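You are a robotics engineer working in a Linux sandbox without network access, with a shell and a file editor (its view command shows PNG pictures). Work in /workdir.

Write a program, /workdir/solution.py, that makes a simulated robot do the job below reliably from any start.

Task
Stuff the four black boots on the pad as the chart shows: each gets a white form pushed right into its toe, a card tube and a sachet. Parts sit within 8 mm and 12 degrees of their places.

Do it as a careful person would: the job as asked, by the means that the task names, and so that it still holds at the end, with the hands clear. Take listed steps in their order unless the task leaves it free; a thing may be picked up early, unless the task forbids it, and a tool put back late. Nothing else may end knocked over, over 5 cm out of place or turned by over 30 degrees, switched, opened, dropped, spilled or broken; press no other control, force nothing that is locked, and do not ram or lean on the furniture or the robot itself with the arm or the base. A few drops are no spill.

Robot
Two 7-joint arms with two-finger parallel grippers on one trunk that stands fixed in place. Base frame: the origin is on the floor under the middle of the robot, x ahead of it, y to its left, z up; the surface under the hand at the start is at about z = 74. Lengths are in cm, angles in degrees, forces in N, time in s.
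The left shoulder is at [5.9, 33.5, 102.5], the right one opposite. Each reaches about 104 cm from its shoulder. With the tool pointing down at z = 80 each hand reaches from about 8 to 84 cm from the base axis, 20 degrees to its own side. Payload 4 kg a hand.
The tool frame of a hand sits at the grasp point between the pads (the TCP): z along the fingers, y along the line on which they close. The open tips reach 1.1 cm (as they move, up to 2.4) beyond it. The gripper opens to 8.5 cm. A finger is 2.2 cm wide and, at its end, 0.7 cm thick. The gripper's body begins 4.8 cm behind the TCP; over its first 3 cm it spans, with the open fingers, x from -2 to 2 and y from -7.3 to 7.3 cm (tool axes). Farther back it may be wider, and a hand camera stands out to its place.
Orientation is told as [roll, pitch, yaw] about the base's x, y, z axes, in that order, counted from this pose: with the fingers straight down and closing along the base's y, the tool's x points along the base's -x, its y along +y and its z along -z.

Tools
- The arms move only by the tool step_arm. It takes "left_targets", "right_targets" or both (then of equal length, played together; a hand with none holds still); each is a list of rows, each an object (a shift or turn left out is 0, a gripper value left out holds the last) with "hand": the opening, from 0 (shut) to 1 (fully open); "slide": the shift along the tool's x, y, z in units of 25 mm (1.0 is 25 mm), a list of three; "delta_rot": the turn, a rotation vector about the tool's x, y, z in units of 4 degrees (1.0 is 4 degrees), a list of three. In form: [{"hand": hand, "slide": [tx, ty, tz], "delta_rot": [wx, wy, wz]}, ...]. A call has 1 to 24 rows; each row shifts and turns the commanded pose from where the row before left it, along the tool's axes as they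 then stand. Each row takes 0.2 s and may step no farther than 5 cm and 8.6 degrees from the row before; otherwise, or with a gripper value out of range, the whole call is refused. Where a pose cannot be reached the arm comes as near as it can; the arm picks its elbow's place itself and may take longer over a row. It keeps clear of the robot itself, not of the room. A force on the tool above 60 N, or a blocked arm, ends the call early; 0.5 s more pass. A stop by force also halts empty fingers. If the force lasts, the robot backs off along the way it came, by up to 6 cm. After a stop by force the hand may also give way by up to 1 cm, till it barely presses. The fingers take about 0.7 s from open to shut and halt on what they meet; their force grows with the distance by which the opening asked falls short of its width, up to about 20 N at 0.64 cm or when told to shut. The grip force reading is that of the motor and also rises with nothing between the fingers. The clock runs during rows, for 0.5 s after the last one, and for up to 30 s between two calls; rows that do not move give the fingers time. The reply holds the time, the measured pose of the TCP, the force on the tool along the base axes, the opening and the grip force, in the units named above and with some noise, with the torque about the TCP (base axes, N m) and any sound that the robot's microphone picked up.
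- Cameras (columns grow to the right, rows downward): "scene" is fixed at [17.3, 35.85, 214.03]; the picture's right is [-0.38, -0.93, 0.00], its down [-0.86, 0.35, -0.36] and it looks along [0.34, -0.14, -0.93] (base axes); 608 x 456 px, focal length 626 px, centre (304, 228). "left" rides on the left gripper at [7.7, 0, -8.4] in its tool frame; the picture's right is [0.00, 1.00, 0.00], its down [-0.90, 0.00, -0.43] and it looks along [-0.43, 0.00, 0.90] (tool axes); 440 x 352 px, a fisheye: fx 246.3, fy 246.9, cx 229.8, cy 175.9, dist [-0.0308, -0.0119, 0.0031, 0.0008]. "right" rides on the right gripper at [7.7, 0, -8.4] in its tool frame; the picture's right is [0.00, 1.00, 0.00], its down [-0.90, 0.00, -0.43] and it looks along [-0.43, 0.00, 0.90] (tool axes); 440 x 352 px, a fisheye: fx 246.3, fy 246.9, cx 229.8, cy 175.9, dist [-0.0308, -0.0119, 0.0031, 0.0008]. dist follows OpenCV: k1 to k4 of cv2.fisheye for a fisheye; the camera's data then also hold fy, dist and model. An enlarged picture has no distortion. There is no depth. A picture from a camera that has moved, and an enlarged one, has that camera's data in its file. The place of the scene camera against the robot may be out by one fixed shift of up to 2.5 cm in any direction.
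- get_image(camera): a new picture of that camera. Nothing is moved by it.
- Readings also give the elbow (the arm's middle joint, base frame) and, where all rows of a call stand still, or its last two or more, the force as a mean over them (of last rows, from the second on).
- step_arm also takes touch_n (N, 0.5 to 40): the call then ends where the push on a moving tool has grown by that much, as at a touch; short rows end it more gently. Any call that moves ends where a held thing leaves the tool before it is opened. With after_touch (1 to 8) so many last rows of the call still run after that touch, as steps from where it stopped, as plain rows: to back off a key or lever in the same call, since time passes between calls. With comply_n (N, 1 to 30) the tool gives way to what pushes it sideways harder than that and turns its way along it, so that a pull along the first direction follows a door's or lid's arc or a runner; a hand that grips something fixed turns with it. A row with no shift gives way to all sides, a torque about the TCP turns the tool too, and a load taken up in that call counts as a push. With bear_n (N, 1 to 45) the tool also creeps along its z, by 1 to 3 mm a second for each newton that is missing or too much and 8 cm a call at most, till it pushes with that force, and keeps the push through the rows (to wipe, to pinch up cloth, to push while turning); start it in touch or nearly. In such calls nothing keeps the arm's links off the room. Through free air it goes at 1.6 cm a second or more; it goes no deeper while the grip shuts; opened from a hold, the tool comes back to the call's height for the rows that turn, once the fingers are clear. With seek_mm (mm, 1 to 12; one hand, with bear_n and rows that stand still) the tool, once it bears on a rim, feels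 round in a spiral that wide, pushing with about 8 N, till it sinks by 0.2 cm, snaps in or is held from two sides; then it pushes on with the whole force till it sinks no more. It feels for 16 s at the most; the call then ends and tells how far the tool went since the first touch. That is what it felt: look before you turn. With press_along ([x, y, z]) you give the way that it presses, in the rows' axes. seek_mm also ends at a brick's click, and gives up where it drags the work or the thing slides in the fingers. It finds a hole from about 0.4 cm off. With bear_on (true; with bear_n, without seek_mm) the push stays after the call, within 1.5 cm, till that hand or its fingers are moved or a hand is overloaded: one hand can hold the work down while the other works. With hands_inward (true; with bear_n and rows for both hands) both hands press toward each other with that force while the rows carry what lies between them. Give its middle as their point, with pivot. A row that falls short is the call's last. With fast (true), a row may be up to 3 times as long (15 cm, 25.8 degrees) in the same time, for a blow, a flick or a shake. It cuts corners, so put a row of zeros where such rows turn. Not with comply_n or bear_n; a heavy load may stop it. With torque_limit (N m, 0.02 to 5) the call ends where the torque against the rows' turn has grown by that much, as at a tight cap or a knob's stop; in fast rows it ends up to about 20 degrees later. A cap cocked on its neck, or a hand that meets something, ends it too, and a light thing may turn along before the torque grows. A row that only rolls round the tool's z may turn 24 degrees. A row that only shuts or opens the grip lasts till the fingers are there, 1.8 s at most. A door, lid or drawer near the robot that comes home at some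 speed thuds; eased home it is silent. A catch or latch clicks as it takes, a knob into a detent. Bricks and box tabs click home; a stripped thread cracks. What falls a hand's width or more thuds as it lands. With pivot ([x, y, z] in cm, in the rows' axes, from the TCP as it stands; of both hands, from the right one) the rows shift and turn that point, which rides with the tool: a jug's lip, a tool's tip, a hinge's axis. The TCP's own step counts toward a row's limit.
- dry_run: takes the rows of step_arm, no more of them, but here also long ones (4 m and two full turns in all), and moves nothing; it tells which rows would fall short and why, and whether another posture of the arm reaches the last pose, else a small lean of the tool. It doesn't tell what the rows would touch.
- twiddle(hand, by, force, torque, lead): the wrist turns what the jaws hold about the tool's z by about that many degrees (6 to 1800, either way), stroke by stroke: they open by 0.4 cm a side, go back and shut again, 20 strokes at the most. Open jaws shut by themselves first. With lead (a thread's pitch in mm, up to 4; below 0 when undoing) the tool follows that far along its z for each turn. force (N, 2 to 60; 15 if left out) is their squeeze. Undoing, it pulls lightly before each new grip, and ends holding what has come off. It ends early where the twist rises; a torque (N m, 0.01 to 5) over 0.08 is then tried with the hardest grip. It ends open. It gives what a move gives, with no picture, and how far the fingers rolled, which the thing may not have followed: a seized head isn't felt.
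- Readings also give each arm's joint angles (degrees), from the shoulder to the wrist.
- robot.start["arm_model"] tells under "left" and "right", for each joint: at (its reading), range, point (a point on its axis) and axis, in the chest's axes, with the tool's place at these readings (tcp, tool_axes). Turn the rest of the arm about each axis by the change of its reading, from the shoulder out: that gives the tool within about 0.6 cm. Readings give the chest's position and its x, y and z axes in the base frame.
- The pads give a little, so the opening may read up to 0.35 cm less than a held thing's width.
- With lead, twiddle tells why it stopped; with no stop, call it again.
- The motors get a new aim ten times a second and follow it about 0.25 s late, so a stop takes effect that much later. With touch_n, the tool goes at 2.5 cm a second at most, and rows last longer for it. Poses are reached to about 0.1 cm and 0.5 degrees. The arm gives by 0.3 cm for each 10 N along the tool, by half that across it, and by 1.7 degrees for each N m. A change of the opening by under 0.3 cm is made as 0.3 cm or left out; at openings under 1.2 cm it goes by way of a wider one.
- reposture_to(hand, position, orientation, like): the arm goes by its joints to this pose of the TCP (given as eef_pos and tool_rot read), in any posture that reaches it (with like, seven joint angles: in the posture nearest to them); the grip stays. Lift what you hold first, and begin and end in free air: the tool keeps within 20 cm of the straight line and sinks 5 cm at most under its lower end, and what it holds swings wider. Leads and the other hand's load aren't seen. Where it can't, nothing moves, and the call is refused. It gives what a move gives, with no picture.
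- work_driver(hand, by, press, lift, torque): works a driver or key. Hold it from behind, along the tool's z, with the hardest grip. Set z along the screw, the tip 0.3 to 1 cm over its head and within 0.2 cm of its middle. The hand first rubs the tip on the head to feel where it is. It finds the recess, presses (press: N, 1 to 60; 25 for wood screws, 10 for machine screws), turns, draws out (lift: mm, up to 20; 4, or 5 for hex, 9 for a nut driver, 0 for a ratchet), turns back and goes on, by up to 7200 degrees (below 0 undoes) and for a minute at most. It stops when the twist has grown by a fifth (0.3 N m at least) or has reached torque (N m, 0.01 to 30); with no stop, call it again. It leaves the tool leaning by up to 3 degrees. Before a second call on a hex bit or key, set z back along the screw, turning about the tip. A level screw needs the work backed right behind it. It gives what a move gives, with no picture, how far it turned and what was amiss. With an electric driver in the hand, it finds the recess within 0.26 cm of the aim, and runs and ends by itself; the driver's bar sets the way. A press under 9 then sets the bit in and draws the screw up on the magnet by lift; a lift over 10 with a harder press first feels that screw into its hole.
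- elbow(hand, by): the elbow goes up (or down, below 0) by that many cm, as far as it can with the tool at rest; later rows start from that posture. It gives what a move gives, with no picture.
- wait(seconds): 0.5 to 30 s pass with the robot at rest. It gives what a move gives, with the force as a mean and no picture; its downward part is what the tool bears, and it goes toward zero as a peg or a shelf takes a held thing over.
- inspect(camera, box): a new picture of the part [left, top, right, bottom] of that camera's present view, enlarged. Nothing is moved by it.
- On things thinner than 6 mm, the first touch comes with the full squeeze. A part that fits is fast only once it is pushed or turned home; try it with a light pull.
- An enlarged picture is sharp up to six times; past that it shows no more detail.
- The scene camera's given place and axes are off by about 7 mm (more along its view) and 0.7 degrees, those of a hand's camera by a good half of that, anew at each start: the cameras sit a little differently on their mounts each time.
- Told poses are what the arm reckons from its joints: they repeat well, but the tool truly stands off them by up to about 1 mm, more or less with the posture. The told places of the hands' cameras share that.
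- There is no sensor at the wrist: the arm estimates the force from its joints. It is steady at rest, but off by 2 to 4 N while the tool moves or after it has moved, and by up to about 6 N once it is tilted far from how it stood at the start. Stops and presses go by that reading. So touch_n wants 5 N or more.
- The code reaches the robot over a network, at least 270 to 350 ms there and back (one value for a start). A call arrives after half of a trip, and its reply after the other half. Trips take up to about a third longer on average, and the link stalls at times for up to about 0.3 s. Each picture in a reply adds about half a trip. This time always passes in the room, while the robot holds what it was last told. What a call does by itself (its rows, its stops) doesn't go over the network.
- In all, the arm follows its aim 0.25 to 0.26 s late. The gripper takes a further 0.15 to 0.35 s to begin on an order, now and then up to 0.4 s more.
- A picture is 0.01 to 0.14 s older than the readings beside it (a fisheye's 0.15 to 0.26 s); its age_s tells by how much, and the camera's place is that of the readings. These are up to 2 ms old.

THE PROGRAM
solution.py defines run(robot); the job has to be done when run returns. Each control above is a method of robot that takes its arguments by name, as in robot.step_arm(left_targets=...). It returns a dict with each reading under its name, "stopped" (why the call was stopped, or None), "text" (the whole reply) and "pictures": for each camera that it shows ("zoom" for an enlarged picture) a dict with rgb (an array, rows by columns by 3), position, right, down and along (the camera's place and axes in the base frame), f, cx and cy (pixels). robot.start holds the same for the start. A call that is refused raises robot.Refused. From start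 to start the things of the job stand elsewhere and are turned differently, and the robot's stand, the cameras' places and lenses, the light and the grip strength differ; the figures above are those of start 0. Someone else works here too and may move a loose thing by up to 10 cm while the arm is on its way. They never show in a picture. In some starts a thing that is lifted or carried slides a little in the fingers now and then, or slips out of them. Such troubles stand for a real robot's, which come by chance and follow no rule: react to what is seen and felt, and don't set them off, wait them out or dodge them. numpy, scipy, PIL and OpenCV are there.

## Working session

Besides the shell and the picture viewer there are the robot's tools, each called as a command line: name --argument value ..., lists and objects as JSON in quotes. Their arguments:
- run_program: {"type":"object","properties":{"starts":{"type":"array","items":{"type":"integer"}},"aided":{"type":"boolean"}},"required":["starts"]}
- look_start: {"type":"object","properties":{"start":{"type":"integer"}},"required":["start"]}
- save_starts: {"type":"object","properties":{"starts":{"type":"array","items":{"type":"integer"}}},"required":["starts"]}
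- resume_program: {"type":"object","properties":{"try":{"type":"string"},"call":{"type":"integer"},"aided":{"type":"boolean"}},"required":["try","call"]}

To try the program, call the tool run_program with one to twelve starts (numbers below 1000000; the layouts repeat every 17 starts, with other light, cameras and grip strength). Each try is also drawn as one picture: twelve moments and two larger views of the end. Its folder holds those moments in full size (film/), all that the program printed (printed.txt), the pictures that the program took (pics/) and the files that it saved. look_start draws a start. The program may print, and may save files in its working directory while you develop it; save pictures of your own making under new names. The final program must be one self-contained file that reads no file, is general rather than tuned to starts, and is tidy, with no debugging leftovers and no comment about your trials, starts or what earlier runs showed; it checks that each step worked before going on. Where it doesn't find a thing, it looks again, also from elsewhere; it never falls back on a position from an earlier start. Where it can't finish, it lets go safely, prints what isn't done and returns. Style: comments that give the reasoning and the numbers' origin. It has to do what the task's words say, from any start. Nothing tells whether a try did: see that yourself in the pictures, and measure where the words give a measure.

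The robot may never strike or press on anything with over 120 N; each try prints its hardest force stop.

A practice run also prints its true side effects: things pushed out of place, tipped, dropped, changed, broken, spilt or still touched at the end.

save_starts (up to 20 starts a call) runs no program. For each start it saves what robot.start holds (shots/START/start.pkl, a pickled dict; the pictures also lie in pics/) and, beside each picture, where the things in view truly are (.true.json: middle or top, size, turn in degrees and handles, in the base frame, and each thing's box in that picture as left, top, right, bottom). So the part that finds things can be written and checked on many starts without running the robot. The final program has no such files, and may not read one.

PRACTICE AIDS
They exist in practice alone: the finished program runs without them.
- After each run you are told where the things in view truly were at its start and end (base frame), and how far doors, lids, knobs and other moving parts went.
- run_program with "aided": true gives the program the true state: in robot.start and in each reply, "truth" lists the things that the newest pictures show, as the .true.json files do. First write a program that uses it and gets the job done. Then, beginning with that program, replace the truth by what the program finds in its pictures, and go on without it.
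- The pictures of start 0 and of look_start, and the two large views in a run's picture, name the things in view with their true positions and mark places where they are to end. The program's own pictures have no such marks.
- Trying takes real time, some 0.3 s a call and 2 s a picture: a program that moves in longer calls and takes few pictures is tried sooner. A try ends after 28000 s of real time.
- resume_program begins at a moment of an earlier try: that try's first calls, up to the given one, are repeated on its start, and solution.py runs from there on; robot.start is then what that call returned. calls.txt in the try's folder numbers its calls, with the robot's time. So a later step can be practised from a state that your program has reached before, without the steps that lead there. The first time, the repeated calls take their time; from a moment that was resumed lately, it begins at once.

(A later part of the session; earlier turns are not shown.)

```bash
cd /workdir && ls && wc -l src/*.py && cat build.sh && cat solution.py && cat inject2.py
```

```text
__pycache__
aided.py
ba.py
build.sh
cands.pkl
cases.pkl
charts.pkl
cl.npz
dev.py
drops.py
ds.py
ed1.py
ed2.py
edlib.py
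exp1.py
exp2.py
exp3.py
exp4.py
fallback1.py
fallback2.py
fallback3.py
fallback4.py
fallback5.py
final.py
final44.py
final_064.py
flat.pkl
formS.npy
formfit.py
formfit2.py
formfit3.py
formfit4.py
formp.npy
formset.pkl
geo.py
grid.py
hyp.npy
inject.py
inject2.py
lay.py
lg.sh
lib.py
lying.npy
mkforms.py
mont.py
moved.py
pics
plan1.py
plan2.py
plan3.py
plan4.py
ps.py
racks.pkl
reach.py
rec.py
rect.py
rect2.py
ribs.npy
rumset.pkl
runs
scan.pkl
scan.py
sdf.npy
shapefit.py
shots
sift.pkl
solution.py
src
src_old17
src_old27
src_old30
src_old36
src_old44
src_old45
src_old51
src_old55
src_old64
src_old68
start0
steep.pkl
stub.py
stub_moved.py
t.py
t1.py
t10.py
t11.py
t12.py
t13.py
t14.py
t15.py
t16.py
t17.py
t18.py
t19.py
t2.py
t20.py
t21.py
t22.py
t23.py
t24.py
t25.py
t26.py
t27.py
t28.py
t29.py
t3.py
t30.py
t31.py
t32.py
t33.py
t34.py
t35.py
t36.py
t37.py
t38.py
t39.py
t4.py
t40.py
t41.py
t42.py
t43.py
t44.py
t45.py
t46.py
t47.py
t48.py
t49.py
t5.py
t50.py
t51.py
t52.py
t53.py
t54.py
t55.py
t56.py
t57.py
t58.py
t59.py
t6.py
t60.py
t61.py
t62.py
t63.py
t64.py
t65.py
t66.py
t67.py
t68.py
t69.py
t7.py
t70.py
t71.py
t72.py
t73.py
t74.py
t75.py
t76.py
t77.py
t78.py
t79.py
t8.py
t80.py
t81.py
t82.py
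t83.py
t9.py
tabfit.py
v
vis.py
zooms.pkl
zs.py
    8 src/a_a_doc.py
  129 src/a_base.py
  225 src/b_arm.py
  331 src/d_view.py
  140 src/e_shapes.py
  299 src/f_things.py
   51 src/g_grips.py
  619 src/h_job.py
 1802 total
#!/bin/sh
cd /workdir; cat src/[a-z]_*.py > final.py
import sys; sys.path.insert(0,'/workdir')
import inject2
def run(robot): inject2.run_with(robot,1)
"""dev: tubes only; each boot's first tube is let go somewhere on its way. Stops at the first loss."""
import sys; sys.path.insert(0,'/workdir')
import numpy as np
from rec import drive
def run_with(robot,seed=0,budget=4,lo=0.25,hi=0.95):
    def go(job,r):
        import final as F
        rng=np.random.default_rng(seed+int(robot.start['pictures']['scene']['rgb'].astype(int).sum()))
        state=dict(left=budget,last=None)
        for arm in job.arms:
            def follow(way,gap=None,arm=arm,orig=arm.follow):
                th=arm.load
                if th and state['left'] and state['last']!=state.get('step') and sys._getframe(2).f_code.co_name.startswith('bring'):
                    state['left']-=1; state['last']=state.get('step')
                    poses=F.subdivide([arm.aim,*way[0]],4.6,8.2); k=int(rng.uniform(lo,hi)*len(poses))
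                    if k>20: arm.move(*poses[:k-20],step=4.6,angle=8.2); poses=poses[k-20:]; k=20
                    rows=arm.rows(poses[:k+3]); rows[k]['hand']=min(1,(arm.gap+1.5)/8.5)
                    arm.note(r.step_arm(**{f'{arm.side}_targets':rows})); arm.aim=arm.pose; arm.stopped='the held thing left the tool'
                    r.say('DROP'); print(f'[{r.n}] DROP',F.put(F.inv(job.pad),arm.pose[:3,3]).round(),end=' ')
                    return False
                return orig(way,gap)
            arm.follow=follow
        def say(*a):
            r.say('PRINT',*a)
            if 'slipped' not in a[0] or sys._getframe(1).f_locals.get('trouble') and 'left the tool'!=(job.working.stopped or '')[-13:]: print(f'[{r.n}]',a[0][9:],end=' ')
        F.print=say
        rum=job.rummage
        def rummage(place,kind):
            out=rum(place,kind); odd=[t for t in out if not t.upright]
            print('R',*[f"{F.put(F.inv(job.pad),t.centre).round().astype(int).tolist()}t{F.acos(abs(t.pose[2,2])):.0f}".replace(' ','') for t in odd],end='; '); return out
        job.rummage=rummage
        lay=job.lay_out
        def lay_out(tubes): print(f'[{r.n}] LAY',end=' '); return lay(tubes)
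        job.lay_out=lay_out
        job.persist(job.take_stock)
        for b in job.boots:
            state['step']=id(b)
            ok=job.persist(job.tube_step,b); print('OK' if ok else 'FAILED')
            if not ok: break
        job.working.park()
    drive(robot,go)
```

```bash
cd /workdir && cat src/f_things.py
```

```text
# ---------------------------------------------------------------- the things

def turned(rest, yaws):
    """A resting attitude, turned about the vertical by each of the yaws."""
    return [spin(yaw * Z) @ rest for yaw in yaws]


def resting(height, roll=0, pitch=0):
    return shift(z=TABLE + height) @ spin(pitch * Y) @ spin(roll * X)


class Thing:
    """Something on the table. Its class tells how it looks and lies, and how much room it takes."""
    shape = colour = None
    standing, fallen = [], []  # attitudes: the usual ones, and groups of those in which it may land if dropped
    wobble = 0  # degrees by which it may lie off a fallen attitude
    middle, hull, apart = (0, 0, 0), None, 0  # points in its own frame; two finds nearer than apart are one thing
    hint, sure = 0.5, 0.5  # the search score worth a fit, and the match that settles it: above those of false finds

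    def __init__(self, M):
        self.pose, self.score = M, 0
        self.grip = self.in_hand = self.taken_at = None

    @property
    def name(self):
        return type(self).__name__.lower()

    @property
    def centre(self):
        return put(self.pose, self.middle)

    @property
    def upright(self):
        return self.pose[2, 2] > 0.97

    def columns(self):
        """The room that it takes, as upright columns (x, y, radius, top)."""
        points = put(self.pose, self.hull)
        return np.c_[points[:, :2], np.full(len(points), 0.4), points[:, 2]]

    def refit(self, views, spread=1.0, lenience=1.0):
        """Follow the thing to where the views show it. False if they do not show it nearby."""
        turn = 0 if self.upright and len(self.standing) == 1 else 6 * spread
        tilt = 0 if self.upright or len(views) < 2 else self.wobble  # one view tells no depth
        freedom = (spread, spread, tilt / 20, tilt, tilt, turn)
        M, self.score = fit(self.shape, views, self.pose, freedom, shift(*self.centre))
        if shown := self.score >= lenience * self.sure:
            self.pose = M
        return shown

    def confirm(self, views):
        """Whether a find of the search holds up to a fit in the first, and best, of the views."""
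        return self.refit(views[:4], 1.2)


class Form(Thing):
    shape, colour = staticmethod(form_outline), staticmethod(pulp_colour)
    standing = turned(resting(0), range(-45, 46, 15))
    # On its feet, on its back or on either side. It is much alike from both ends, so each way round is a group.
    fallen = [turned(rest, range(yaw, yaw + 180, 15)) for yaw in (-90, 90)
              for rest in (resting(0), resting(5.4, 180, 23), resting(4.5, 132, 16), resting(4.5, -132, 16))]
    wobble, middle, hull, apart = 5, (0, 0, 3), FORM[::4, ::5].reshape(-1, 3), 6
    hint, sure = 0.33, 0.36

    def confirm(self, views):
        """White on white has weak edges, so a weaker match will do if the colour holds there too.

        Its flanks take colour from their neighbours, which shifts the search by up to 2.5 cm.
        """
        self.refit(views[:4], 2.2, 0.94)
        return self.refit(views[:4], 1.2, 0.94) and any(
            score > 0.25 for score, _ in search(self.shape, views, [self.pose], (0, 0), (0, 0), 1, self.colour))


class Tube(Thing):
    shape = staticmethod(tube_outline)
    standing = [resting(0)]
    wobble, middle, apart = 12, (0, 0, 8), 5
    hull = np.array([(2.6 * cos(a), 2.6 * sin(a), z) for a in range(0, 360, 30) for z in (0, 4, 8, 12, 16)])
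    hint = 0.4

    def columns(self):
        return np.insert(put(self.pose, [TUBE_LONG * Z]), 2, 2.9, 1) if self.upright else super().columns()

    def alike(self):
        """The poses that are the same as its own."""
        ends = np.eye(4), shift(z=TUBE_LONG) @ spin(180 * X)
        return [self.pose @ end @ spin(yaw * Z) for end in ends for yaw in YAWS]


class Sachet(Thing):
    shape = staticmethod(sachet_outline)
    # The height of its middle, roll and pitch: flat on the table or the rack; propped against the rack; upright in a
    # slot or on the rack; aslant in a slot; on a long edge, on the table or the rack.
    fallen = [turned(resting(height, roll, pitch) @ shift(z=-2.6), range(0, 360 if (roll + pitch) % 90 else 180, 15))
              for height, roll, pitch in ((0.4, 90, 0), (2.6, 90, 0), (1.8, 55, 0), (2.9, 0, 0), (4.8, 0, 0),
                                          (3.6, 0, 30), (3.4, 0, 60), (2.1, 0, 90), (4.2, 0, 90))]
    wobble, middle, apart = 12, (0, 0, 2.6), 2.5
    hull = np.array(list(itertools.product((-1.8, -0.6, 0.6, 1.8), [0], (0.2, 2.6, 5.2))))
    hint, sure = 0.44, 0.55
    racked = False  # it stands in its slot untouched, so that the rack tells its pose

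    def alike(self):
        ends = np.eye(4), shift(z=5.2) @ spin(180 * X)
        return [self.pose @ end @ spin(yaw * Z) for end in ends for yaw in (0, 180)]


class Rack(Thing):
    shape = staticmethod(rack_outline)
    standing = turned(resting(0), range(0, 180, 12))
    fallen = [standing]
    middle, apart = (0, 0, 2), 8
    hull = np.array(list(itertools.product(np.linspace(-6.8, 6.8, 9), np.linspace(-4.3, 4.3, 6), (0, 2.2))))
    hint, sure = 0.6, 0.47

    def sachets(self, view):
        """The sachets in the slots: a slot with none shows dark wood."""
        pixels = view.project(put(self.pose, [[(x + d, y, 2.4) for d in (-0.8, 0, 0.8)] for x, y in SLOTS]))
        tone = view.sample(pixels).mean(1)
        filled = (tone[:, 2] - tone[:, 0] > -14) & (tone[:, 1] > 130) & view.shows(pixels).all(1)  # not brown, not dark
        sachets = [Sachet(self.pose @ shift(x, y, 0.45)) for (x, y), there in zip(SLOTS, filled) if there]
        for sachet in sachets:
            sachet.racked = True
        return sachets


class Chart(Thing):
    shape = staticmethod(lambda eye: CHART)
    standing = turned(resting(0), range(-18, 19, 3))
    middle, apart = (4, 0, 7), 20
    hint, sure = 0.5, 0.6

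    def confirm(self, views):
        """Its last line of print may draw the search 2 cm off."""
        return self.refit(views, 2.5) and self.refit(views)

    def columns(self):
        steps = np.array([(x + 1.5, y, 3 + 1.73 * x) for x in np.arange(0, 15, 1.5) for y in np.arange(-19.5, 20, 3)])
        return np.insert(put(self.pose, steps), 2, 2, 1)


HEEL = shift(-8.33, 0, 77.85) @ spin(1.65 * Y)  # a tube's place in a boot: the insole slopes forward a little


def tongue_height(x):
    """The top of a form's tongue sinks as the form slides down from the heel into the toe."""
    return np.interp(x, (-10.2, -8.8, -6.5, -3.9), (87.7, 87.15, 86.4, 85.95))


class Boot(Thing):
    shape = staticmethod(lambda eye: MOUTH)
    standing = turned(np.eye(4), range(-30, 31, 15))
    middle, apart = (-6.85, 0, 91), 8
    hull = np.array(list(itertools.product((-13, 0, 13), (-5, 5), (75, 85))))
    hint = 0.55

    def __init__(self, M):
        super().__init__(M)
        self.mark = None  # the pose in which it is found, and has to end
        self.tube = self.insole = None  # the tube in it, and the picture of the insole through that while it is empty
        self.served, self.nudges = False, 0  # whether a sachet has been let go over it, and how often it was righted
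        self.flaw = None

    def columns(self):
        # x, radius and top of the shaft, the pull tab and the vamp
        own = np.array([(-6.6, 3.9, 90.9), (-9.3, 3.3, 91.3), (-3.9, 3.3, 91.3), (-11.5, 1.5, 91.4), (-13, 0.8, 94.1),
                        (1, 4.7, 85), (6, 5, 82), (9, 4.5, 81)])
        return np.c_[put(self.pose, own[:, :1] * X)[:, :2], own[:, 1:]]

    def sharpen(self, view):
        """Against a light ground the piping shows its outer edge, against a dark one its inner edge or both."""
        light = view.sample(view.project(put(self.pose, boot_rim(0.7, 1)[:, :1]))).mean((1, 2)) > 145
        edges = np.vstack([boot_rim(0.08, 1)[light], boot_rim(-0.09, 1)[~light], boot_rim(0.18, -1)[~light], TAB])
        self.pose = fit(lambda eye: edges, [view], self.pose, (0.3, 0.3, 0, 0, 0, 2), shift(*self.centre))[0]

    def form_at(self, x, z, pitch):
        """A form's pose with its rear lower corners at x, z in the boot's frame, nose down by pitch."""
        return self.pose @ shift(x, 0, z) @ spin(pitch * Y) @ shift(*-FORM_FOOT)

    def is_choked(self, view):
        """Whether a form sticks in the shaft. Its walls then show at the sides, which are else dark lining."""
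        sides = list(itertools.product(np.arange(-8, -4, 0.1), (-2.45, -2.3, -2.15, 2.15, 2.3, 2.45), [91]))
        tone = view.sample(view.project(put(self.pose, sides))).mean(-1)
        return tone.max() > 125  # the lining is under 100, pulp over 150

    def stuck_form(self, views):
        """The form that sticks in the shaft: it has its tip on the insole at some pitch, or is wedged higher up."""
        views = [copy.copy(view) for view in views]
        for view in views:
            view.tone = np.maximum(view.tone, 110)  # this blots out the boot's own edges
        stands = [(-7.5, 77.5 + 0.15 * pitch, pitch) for pitch in range(30, 100, 10)] + [(-9, 92, 62), (-9.5, 95, 62)]
        M, score = max((fit(lambda eye: FORM_ARCH, views, M, (0.8, 0.8, 0.8, 6, 5, 12),
                            pose(self.pose[:3, :3], put(M, (-4, 0, 4))))
                        for M in itertools.starmap(self.form_at, stands)), key=lambda result: result[1])
        require(score > 0.55, "what sticks in the boot cannot be made out")
        return Form(M)

    def tongue(self, view):
        """The x of a form's rear edge in the boot, a step from dark to light along its middle; or None."""
        x = np.arange(-11.5, -2.4, 0.05)
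        line = np.c_[x, 0 * x, tongue_height(x)]
        lines = put(self.pose, [line + y * Y for y in (-0.8, -0.4, 0, 0.4, 0.8)])
        tone = view.sample(view.project(lines)).mean((0, 2))
        step = tone[12:] - tone[:-12]  # white pulp against the lining makes 60 or more, the insole's print under 20
        return np.average(x[6:-6], weights=np.maximum(step - 0.8 * step.max(), 0)) if step.max() > 35 else None

    def see_tube(self, view):
        """The tube whose upper end shows in the boot, or None."""
        for height in (0, 0.8):  # it may have come down on its sachet
            guess = shift(z=height) @ self.pose @ HEEL
            M, score = fit(lambda eye: TUBE_END, [view], guess, (1.6, 0.8, 0.4, 0, 0, 0), self.pose)
            if score > 0.68:  # halfway between a tube's end (0.87) and the seams of an empty boot (0.5)
                return Tube(M)

    def has_sachet(self, zoom):
        """Deep in the tube a sachet is no brighter than the insole's print, so the empty tube's picture is kept."""
        steps = np.linspace(-1.7, 1.7, 69)
        grid = put(self.pose @ HEEL, np.stack(np.meshgrid(steps, steps, [0]), -1)[:, :, 0])
        insole = gaussian_filter(zoom.sample(zoom.project(grid)).mean(-1), 2)
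        if self.insole is None:
            self.insole = insole
        # Grain alone leaves a correlation of over 0.86; a sachet hides so much of the print that it falls below 0.77.
        same = cv2.matchTemplate(self.insole, insole[8:-8, 8:-8], cv2.TM_CCOEFF_NORMED).max()
        return same < (0.87 if self.served else 0.8)

    def sachet_lean(self, zoom):
        """How far the sachet's top is from the tube's axis, as a vector, if it leans by over 8 degrees; else None.

        Its top seam is then a sharp step from light to dark (22 or more; the print gives 16), well off the axis.
        """
        along, across = np.meshgrid(np.linspace(-1.6, 1.6, 31), np.linspace(-1.8, 1.8, 73))
        seams = []
        for M in (self.tube.pose @ spin(yaw * Z) for yaw in range(0, 360, 4)):
            tone = zoom.sample(zoom.project(put(M, np.stack([along, across, 5 + 0 * along], -1))))
            tone = gaussian_filter(tone.mean(-1), (0.6, 1))
            step = np.percentile(tone[:-4] - tone[4:], 40, axis=1)
            seams.append((step.max(), across[step.argmax() + 2, 0], M[:3, 1]))
        step, aside, way = max(seams, key=first)
        return aside * way if step > 19 and aside > 0.78 else None  # 0.78 over its height of 5.2 is 8.5 degrees


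def spot(kind, views, middle, extent, groups=None):
    """The things of a kind that the views show within the extent round the middle, the surest first."""
    things = []
    for attitudes in groups or [kind.standing]:
        for score, M in search(kind.shape, views, attitudes, middle, extent, 0.9, kind.colour):
            thing = kind(M)
            showing = [view for view in views if view.shows(view.project(thing.centre))]
            showing.sort(key=lambda view: -unit(view.eye - thing.centre)[2])
            if score > kind.hint and showing and thing.confirm(showing) and thing.centre[2] > TABLE:
                things.append(thing)
    found = []
    for thing in sorted(things, key=lambda thing: -thing.score - 0.1 * (thing.pose[2, 2] > 0.999)):  # plumb is likelier
        if all(norm(thing.centre - other.centre) > kind.apart for other in found):
            found.append(thing)
    return found


def card_colour(views, points):
    """How far the views agree that there is card at the points, from -1 to 1."""
    votes = []
    for view in views:
        pixels = view.project(points)
        red, green, blue = np.moveaxis(view.sample(pixels), -1, 0)
        card = np.interp((red - blue) / (green + 30), (0.17, 0.22), (0, 1))  # card 0.25, the rack 0.18, the pad 0.12
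        light = np.interp(green, (100, 130), (0.2, 1))  # what is dark may be a boot in front of it
        votes.append(view.shows(pixels) * (card - (1 - card) * light))
    return np.mean(votes, 0)


def brown_rods(views, middle):
    """Guesses at tubes in any attitude within 26 cm of the middle: lines along which the room is brown."""
    corner = np.r_[middle[:2] - 33, TABLE]
    votes = gaussian_filter(card_colour(views, corner + np.stack(np.mgrid[:67, :67, :28], -1)), 1.3)
    cells = np.argwhere(votes > 0.2)
    axes = np.array([Z] + [M[:3, 2] for tilt in range(25, 91, 13) for M in turned(spin(tilt * Y), YAWS)])
    scores = np.mean([map_coordinates(votes, (cells + step * axes[:, None]).T, order=1, cval=-1)
                      for step in range(-6, 7, 2)], 0)
    best = scores.max(1, initial=0)
    while best.max(initial=0) > 0.2:
        i = best.argmax()
        axis, centre = axes[scores[i].argmax()], corner + cells[i]
        best[norm(cells - cells[i]) < 4] = 0
        # One that leans by under 19 degrees falls back on its end.
        yield Tube(shift(*centre[:2], TABLE) if axis[2] == 1 else pose(axes_along(axis, X + 9 * Y), centre - 8 * axis))


def spot_tubes(views, middle):
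    """A dropped tube may lean or lie on anything. Each find is blanked out, as its colour also feigns others."""
    for tube in itertools.islice(brown_rods(views, middle), 8):
        showing = [view for view in views if view.shows(view.project(tube.centre))]
        if len(showing) > 1 and all(tube.refit(showing, spread, 0.7) for spread in (2, 1)):
            core = put(tube.pose, 0.8 * tube.hull + 1.6 * Z)
            tube.fill = card_colour(showing, core).mean(); tube.n=len(showing)
            if tube.fill > 0.5:
                return [tube] + spot_tubes([view.behind(put(tube.pose, tube.hull)) for view in views], middle)
    return []
```

```bash
cd /workdir && sed -n 1,330p src/h_job.py
```

```text
# ---------------------------------------------------------------- the job

# The way of a form down the shaft, for Boot.form_at: steep past the mouth, then flattening under the instep.
WAY_IN = [(-10, 104, 58), (-10, 98, 64), (-9.5, 96, 64), (-8.6, 94, 64), (-7.7, 92, 64), (-7.3, 90, 64),
          (-7.0, 88.6, 63), (-6.5, 86.9, 56), (-5.9, 85, 44), (-5, 83, 32), (-4.3, 82, 26)]
HOME = -4.55  # the tongue's edge is at -3.75 when the form's tip is hard against the toe; 8 mm less will do


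def lower(stations, M):
    """The stations that a form at this pose still has to pass."""
    return [(x, z, pitch) for x, z, pitch in stations if z < put(M, FORM_FOOT)[2]] or stations[-1:]


class Job:
    """The forms lie left of the pad, the tubes and the sachets' rack right of it, and the chart stands behind it."""

    def __init__(self, robot):
        self.arms = self.left, self.right = Arm(robot, "left"), Arm(robot, "right")
        self.working = self.left
        self.views = {}  # each arm's first look round
        self.boots, self.loose, self.pad = [], [], None
        self.wall = 90  # the x of the wall behind the table, until the pad tells more
        self.sought = None  # the loose thing that is being fetched
        self.tried = []  # the arms and grips that the present step has tried
        self.mishaps = Trouble, robot.Refused

    # ------------------------------------------------------------ getting about

    def columns(self, but=None):
        """Everything that is known to stand on the table."""
        things = self.boots + [boot.tube for boot in self.boots if boot.tube] + self.loose
        return np.vstack([np.empty((0, 4))] + [thing.columns() for thing in things if thing is not but])

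    def merit(self, arm, poses, gap, room, margin):
        """Above 0 if the arm reaches the poses with the hand this far from the room's columns; at best 6."""
        slack = arm.slack(poses).min()
        if slack < -3:
            return slack - 50
        return min(slack, 6) + 10 * min(0, clearance(poses, hand_points(gap), room, self.wall) - margin)

    def dislike(self, arm, grip):
        """An arm and a grip that have been tried in this step did not get it done, so others come first."""
        return grip.dislike + sum(0.5 + 1.5 * (used is grip) for by, used in self.tried if by is arm)

    def use(self, arm):
        """One arm works at a time; the other waits out at its own side."""
        if arm is not self.working:
            self.working.park()
        self.working = arm
        return arm

    def look_from(self, stations):
        """A view from the first of the stations (arm, the tool's pose) that can be reached, or None."""
        room = self.columns()
        clear = ((arm, M) for arm, M in stations if self.merit(arm, [M], OPEN, room, 2.5) > 0)
        for arm, M in itertools.islice(clear, 3):
            if way := self.use(arm).finds_way(M, OPEN):
                require(arm.follow(way, OPEN), "the arm was stopped")
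                return arm.look()

    def nearest_arms(self, target):
        return sorted(self.arms, key=lambda arm: (norm(target - arm.shoulder) > 75, arm is not self.working))

    def look_at(self, target, distance, arms=None):
        """A view from about that far above the target, or from as near to there as an arm gets."""
        def above(arm, more, tilt, turn):
            x, y, _ = target - arm.shoulder
            M = pointing(np.degrees(np.arctan2(y, x)) + turn, tilt)
            return arm, shift(*target + (distance + more) * Z - (M @ CAMERA)[:3, 3]) @ M

        arms = arms or self.nearest_arms(target)
        # With the tool tilted by 25.5 degrees the camera looks straight down.
        ways = itertools.product(arms, (0, 4, 8), (25.5, 35, 45, 15), (0, 30, -30, 60, -60, 90, -90))
        view = self.look_from(above(*way) for way in ways) or self.look_from(
            (arm, arm.within_reach(above(arm, more, 40, 0)[1], 2)) for more in (8, 14) for arm in arms)
        require(view, f"no arm gets a view of {np.round(target)}")
        return view

    def look_aslant(self, target, distance, azimuth):
        """A view of the target toward about that azimuth, 25 to 35 degrees from straight down, or None."""
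        def toward(arm, more, tilt, turn):
            M = pointing(azimuth + turn + 180 * (tilt < 25), tilt)
            return arm, shift(*target - put(M @ CAMERA, (distance + more) * Z)) @ M

        ways = itertools.product(self.nearest_arms(target), (0, 5), (60, -10, 52, 0), (0, 25, -25))
        return self.look_from(toward(*way) for way in ways)

    # ------------------------------------------------------------ finding things

    def survey(self, arm):
        """Six views of the arm's half of the table, turned all ways so that they also calibrate its camera."""
        self.use(arm)
        views = []
        for x, y, z, azimuth, tilt in ((48, 10, 112, -60, 15), (44, 16, 114, 0, 35), (48, 26, 112, 60, 20),
                                       (58, 14, 108, -120, 5), (46, -4, 110, 20, 40), (52, 0, 110, 100, 10)):
            y = 22 + y if arm is self.left else -8 - y
            arm.travel(arm.within_reach(shift(x, y, z) @ pointing(azimuth * arm.outward, tilt)), OPEN)
            views.append(arm.look())
        arm.calibration = calibrate(views)
        for view in views:
            view.adjust(*arm.calibration)
        return views

    def take_stock(self):
        for arm in (self.right, self.left):
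            self.views[arm] = self.views.get(arm) or self.survey(arm)
        left, right = self.views[self.left], self.views[self.right]
        elsewhere = list(itertools.product((45, 60), (20, 0, 40), [91]))
        while len(boots := spot(Boot, left + right, (57, 20), (28, 45))[:4]) < 4:
            require(elsewhere, "the four boots were not found")
            left.append(self.look_at(np.array(elsewhere.pop(0)), 25))
        self.boots = sorted(boots, key=lambda boot: -boot.pose[1, 3])
        x, y, _ = self.boots[0].pose[:3, 3] - self.boots[3].pose[:3, 3]
        self.pad = flat(*np.mean([boot.pose[:3, 3] for boot in self.boots], 0), np.degrees(np.arctan2(-x, y)))
        self.wall = self.pad[0, 3] + 44  # it stands 45 to 48 cm behind the pad's middle
        behind = put(self.pad, (23, 0, 80))  # the chart's foot is within 5 cm of here, and up to 12 aside
        elsewhere = [behind + y * Y for y in (15, -15)]
        while not (charts := spot(Chart, left + right, behind, (9, 18))) and elsewhere:
            left.append(self.look_at(elsewhere.pop(), 40))
        self.loose = charts[:1]
        for boot in self.boots[::-1]:
            self.inspect(boot)
            boot.mark = boot.pose
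        self.loose += spot(Tube, right, (65, -15), (40, 40))[:4] + spot(Rack, right, (48, -15), (25, 28))[:1]
        left += [self.look_at(put(self.pad, (x, 38, 76)), 40, [self.left]) for x in (-12, 11)]
        self.loose += list(filter(self.is_loose, spot(Form, left, put(self.pad, (2, 38, 0)), (32, 22))))[:4]
        for kind in (Form, Tube):  # one that is overlooked could be knocked over
            self.known(kind, 4)
        return True

    def at_hand(self, kind):
        return [thing for thing in self.loose if type(thing) is kind]

    def known(self, kind, count=1):
        """The loose things of a kind. For too few the table is searched, first where that kind is laid out."""
        side = 1 if kind is Form else -1
        for x, y in ((-12, 40), (14, 40), (36, 40), (14, 0), (-16, 10), (-16, -16), (-12, -40), (14, -40)):
            if len(self.at_hand(kind)) < count:
                self.rummage(put(self.pad, (x, side * y, 0)), kind)
        if not self.at_hand(kind):
            raise Lost(f"no {kind.__name__.lower()} was found")
        return self.at_hand(kind)

    def rummage(self, place, kind):
        """Look afresh, from above and three sides, for things of a kind round a place, however they lie."""
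        target, far = np.r_[place[:2], 77], 46 if kind is Tube else 30  # a tube rolls, or stays on top of the boots
        self.use(min(self.arms, key=lambda arm: norm(target - arm.shoulder)))
        views = [self.look_at(target, far + 2)] + [self.look_aslant(target, far, azimuth) for azimuth in (-100, 0, 100)]
        views = [view for view in views if view]
        for boot, i in itertools.product(self.boots, range(len(views))):  # what has the colour sought is blanked out
            if kind is Tube and boot.tube:
                views[i] = views[i].behind(put(boot.tube.pose, np.vstack([TUBE_END[:, 0], TUBE_END[:, 0] - 2 * Z])))
            elif kind is not Tube and norm(boot.centre - views[i].eye) < norm(target - views[i].eye) - 5:
                views[i] = views[i].behind(put(boot.pose, MOUTH[:, 0]))
        found = spot_tubes(views, place) if kind is Tube else spot(kind, views, place, (16, 16), kind.fallen)
        found = list(filter(self.is_loose, found))
        self.loose = found + [old for old in self.loose if type(old) is not kind
                              or all(norm(old.centre - new.centre) > kind.apart for new in found)]
        return found

    def is_loose(self, find):
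        """Whether a find can be a thing to take, and is not better known already."""
        def near(things, distance):
            return any(norm((find.centre - thing.centre)[:2]) < distance for thing in things)

        if type(find) is Tube:  # nothing else looks like one, and it may rest anywhere
            return not (find.upright and near(self.boots, 5))
        # The table begins 25 cm ahead at the nearest, and the next workplace on it 57 cm from the pad's middle.
        here = find.centre[0] > 25 and abs(put(inv(self.pad), find.centre)[1]) < 57
        for chart in self.at_hand(Chart):  # seen aslant, its white stand passes for a form
            x, y, _ = put(inv(chart.pose), find.centre)
            here &= x < 0 or abs(y) > 23
        borne = put(find.pose, find.hull)[:, 2].min() < TABLE + 1.5 or near(self.at_hand(Rack), 10)
        racked = [sachet for sachet in self.at_hand(Sachet) if sachet.racked]
        return here and borne and not near(self.boots, 5) and not near(racked, 2)

    def inspect(self, boot, arms=None):
        """Look into a boot from straight above, and note where it stands."""
        for distance in (19, 25, 22):
            view = self.look_at(put(boot.pose, (-7.3, 0, 91)), distance, arms)
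            if not boot.refit([view]):
                others = [other for other in self.boots if other is not boot]
                found = [new for new in spot(Boot, [view], boot.pose[:3, 3], (12, 12))
                         if all(norm(new.centre - other.centre) > 6 for other in others)]
                boot.pose = found[0].pose if found else boot.pose
            elif norm((view.eye - boot.centre)[:2]) < 2:
                boot.sharpen(view)
                return view
        raise Trouble("the boot was not seen from above")

    # ------------------------------------------------------------ taking and carrying

    def plan(self, things, grips, goals, rises, margin):
        """The best arm, thing and grip to bring a thing to one of the goals (dislike, pose), and the tool's pose there.

        The hand has to get straight up by the rises at either end, and to pass the thing's neighbours by the margin.
        The thing's pose is changed to the equal one that suits the grip.
        """
        def best(arm, grip, gap, choices, rise, room, margin):
            tools = [(dislike, M, M @ grip.pose) for dislike, M in choices]
            return max([(self.merit(arm, [T, up(rise, T)], gap, room, margin) - dislike, M)
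                        for dislike, M, T in tools if T[2, 2] < -0.3], key=first, default=(-99, None))

        plans = []
        for arm, grip in itertools.product(self.arms, grips):
            placing, goal = best(arm, grip, grip.release, goals, rises[1], self.columns(things[0]), 1)
            for thing in things if placing > -20 else ():
                alike = [(0, M) for M in thing.alike()]
                taking, M = best(arm, grip, grip.opening, alike, rises[0], self.columns(thing), margin)
                # Those nearest to the robot and the boots go first: they are in the way of the others.
                liking = thing.centre[1] / 20 - thing.centre[0] / 60 + 2 * (arm is self.working)
                worth = min(taking, 4) + min(placing, 5) + liking - self.dislike(arm, grip)
                plans.append((worth, min(taking, placing), arm, thing, M, grip, goal))
        _, least, arm, thing, M, grip, goal = max(plans, key=first, default=(0, -99) + (None,) * 5)
        if least < -8:
            raise Lost(f"no arm gets at the {things[0].name}")
        thing.pose, thing.grip = M, grip
        return self.use(arm), thing, goal @ grip.pose

    def approach(self, arm, thing, station, landmark):
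        """Go to the station (a function of the grasp's pose) and look at a landmark again, since it may be moved."""
        self.sought = thing
        self.tried.append((arm, thing.grip))
        goal = thing.pose @ thing.grip.pose
        require(arm.travel(station(goal), thing.grip.opening, [goal, up(8, goal)]), "the arm was stopped")
        if landmark:
            self.find_again(landmark, arm.look())
            require(arm.move(station(thing.pose @ thing.grip.pose), step=1), "the arm was stopped")

    def find_again(self, thing, view):
        """Follow a loose thing, with what stands in it, to where the view shows it. If it is gone, it is forgotten."""
        group = [(other, inv(thing.pose) @ other.pose) for other in self.loose
                 if other is thing or type(thing) is Rack and type(other) is Sachet and other.racked]
        # Where it is expected a weaker match will do. The second fit follows one that lay at the first one's limit.
        if not all(thing.refit([view], 1.2, 0.75) for _ in range(2)):
            self.forget(thing, *dict(group))
            raise Trouble(f"the {thing.name} is not where it was")
        for other, within in group:
            other.pose = thing.pose @ within

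    def forget(self, *things):
        """The first of these is looked for afresh when the robot recovers."""
        self.sought = things[0]
        self.loose = [other for other in self.loose if other not in things]

    def take(self, arm, thing, lift):
        grip = thing.grip
        self.loose = [other for other in self.loose if other is not thing]
        require(arm.move(thing.pose @ grip.pose, step=0.6, touch_n=8), "the hand met something")
        arm.grip(grip.squeeze)
        require(grip.widths[0] < arm.gap < grip.widths[1], f"the {thing.name} is not between the fingers")
        arm.load, thing.in_hand, thing.taken_at = thing, inv(grip.pose), arm.aim
        self.carry(arm, arm.move(up(lift, arm.aim), step=1.5))

    @staticmethod
    def carry(arm, arrived):
        """Check a move made with a load."""
        thing = arm.load
        if arm.gap < thing.grip.widths[0] or "left the tool" in (arm.stopped or ""):
            arm.load = None
            thing.pose = blend(thing.pose, arm.pose @ thing.in_hand, 0.7)  # the arm stops a little after the fall
            raise Trouble(f"the {thing.name} slipped out")
        require(arrived, "the arm was stopped")

    def check_hold(self, arm, boot, spread, noise):
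        """Things slide in the plane of the pads: see how the load lies now, and that the boot is still there."""
        thing, view = arm.load, arm.look()
        expected = arm.pose @ thing.in_hand
        pads = arm.pose @ shift(z=1.2)
        near, far = (fit(thing.shape, [view], expected, np.multiply(spread, k), pads) for k in (1, 3.5))
        M, thing.score = far if far[1] > near[1] + 0.1 else near  # so wide a search could also end on a false edge
        require(thing.score > 0.85 * thing.sure, f"the {thing.name} lies askew in the fingers")
        if norm(put(M, thing.hull) - put(expected, thing.hull)).max() > noise:
            thing.in_hand = inv(arm.pose) @ M
        # The load hides much of the mouth, so only a shift of the boot can be told; held steeply, a tube hides it all.
        view = view.behind(put(M, thing.hull))
        shown = min(1, view.shows(view.project(put(boot.pose, MOUTH[:, 0]))).sum() / 16)
        B, score = fit(boot.shape, [view], boot.pose, (0.5, 0.5, 0, 0, 0, 0), boot.pose)
        there = score > 0.45 * shown and norm(B[:3, 3] - boot.pose[:3, 3]) < 0.8
        require(there or shown < 0.5, "the boot is not where it was")

    def recover(self):
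        """After a trouble: put back what is still held, draw away, and see how things lie now."""
        arm, thing = self.working, self.sought
        if arm.load:
            back = arm.load.taken_at
            if norm(back[:2, 3] - arm.aim[:2, 3]) < 3 or arm.travel(up(6, back)):
                arm.move(back, step=0.5, touch_n=6)
            arm.let_go()
        elif arm.gap < 7:
            arm.grip(arm.gap + 1.2)
        arm.move(arm.aim @ shift(z=-3), up(3, arm.aim @ shift(z=-3)), step=1.5)
        if thing:
            self.rummage(thing.centre, type(thing))

    def on_mark(self, boot):
        """Whether the boot is on its mark; if not, it is put back."""
        off = inv(boot.mark) @ boot.pose
        if norm(off[:2, 3]) < 0.55 and abs(heading(off)) < 4.5:  # what is in it needs the rest of the 8 mm
            return True

        def merit(choice):
            arm, grip = choice
            poses = [up(z, M @ grip.pose) for M in (boot.pose, boot.mark) for z in (0, 6)]
            return self.merit(arm, poses, grip.opening, self.columns(boot), 1)

        arm, boot.grip = max(itertools.product(self.arms, BOOT_GRIPS), key=merit)
        goal = boot.mark @ boot.grip.pose
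        require(self.use(arm).travel(up(5, boot.pose @ boot.grip.pose), boot.grip.opening, [goal]),
                "the arm was stopped")
        self.take(arm, boot, 0.3)
        self.carry(arm, arm.move(up(0.3, goal), goal, step=0.2, angle=1))
        arm.let_go()
        arm.move(up(5, goal), step=1)
        boot.pose = boot.mark
        return False

    # ------------------------------------------------------------ steps 1 and 2: the form

    def form_step(self, boot):
        view = self.inspect(boot, [self.left])
        if boot.is_choked(view):  # this comes first: such a boot cannot be taken by its mouth
            self.unstick_form(boot, view)
        elif not self.on_mark(boot):
            return False
        elif (x := boot.tongue(view)) is None:
            self.bring_form(boot)
        elif x < HOME:
```

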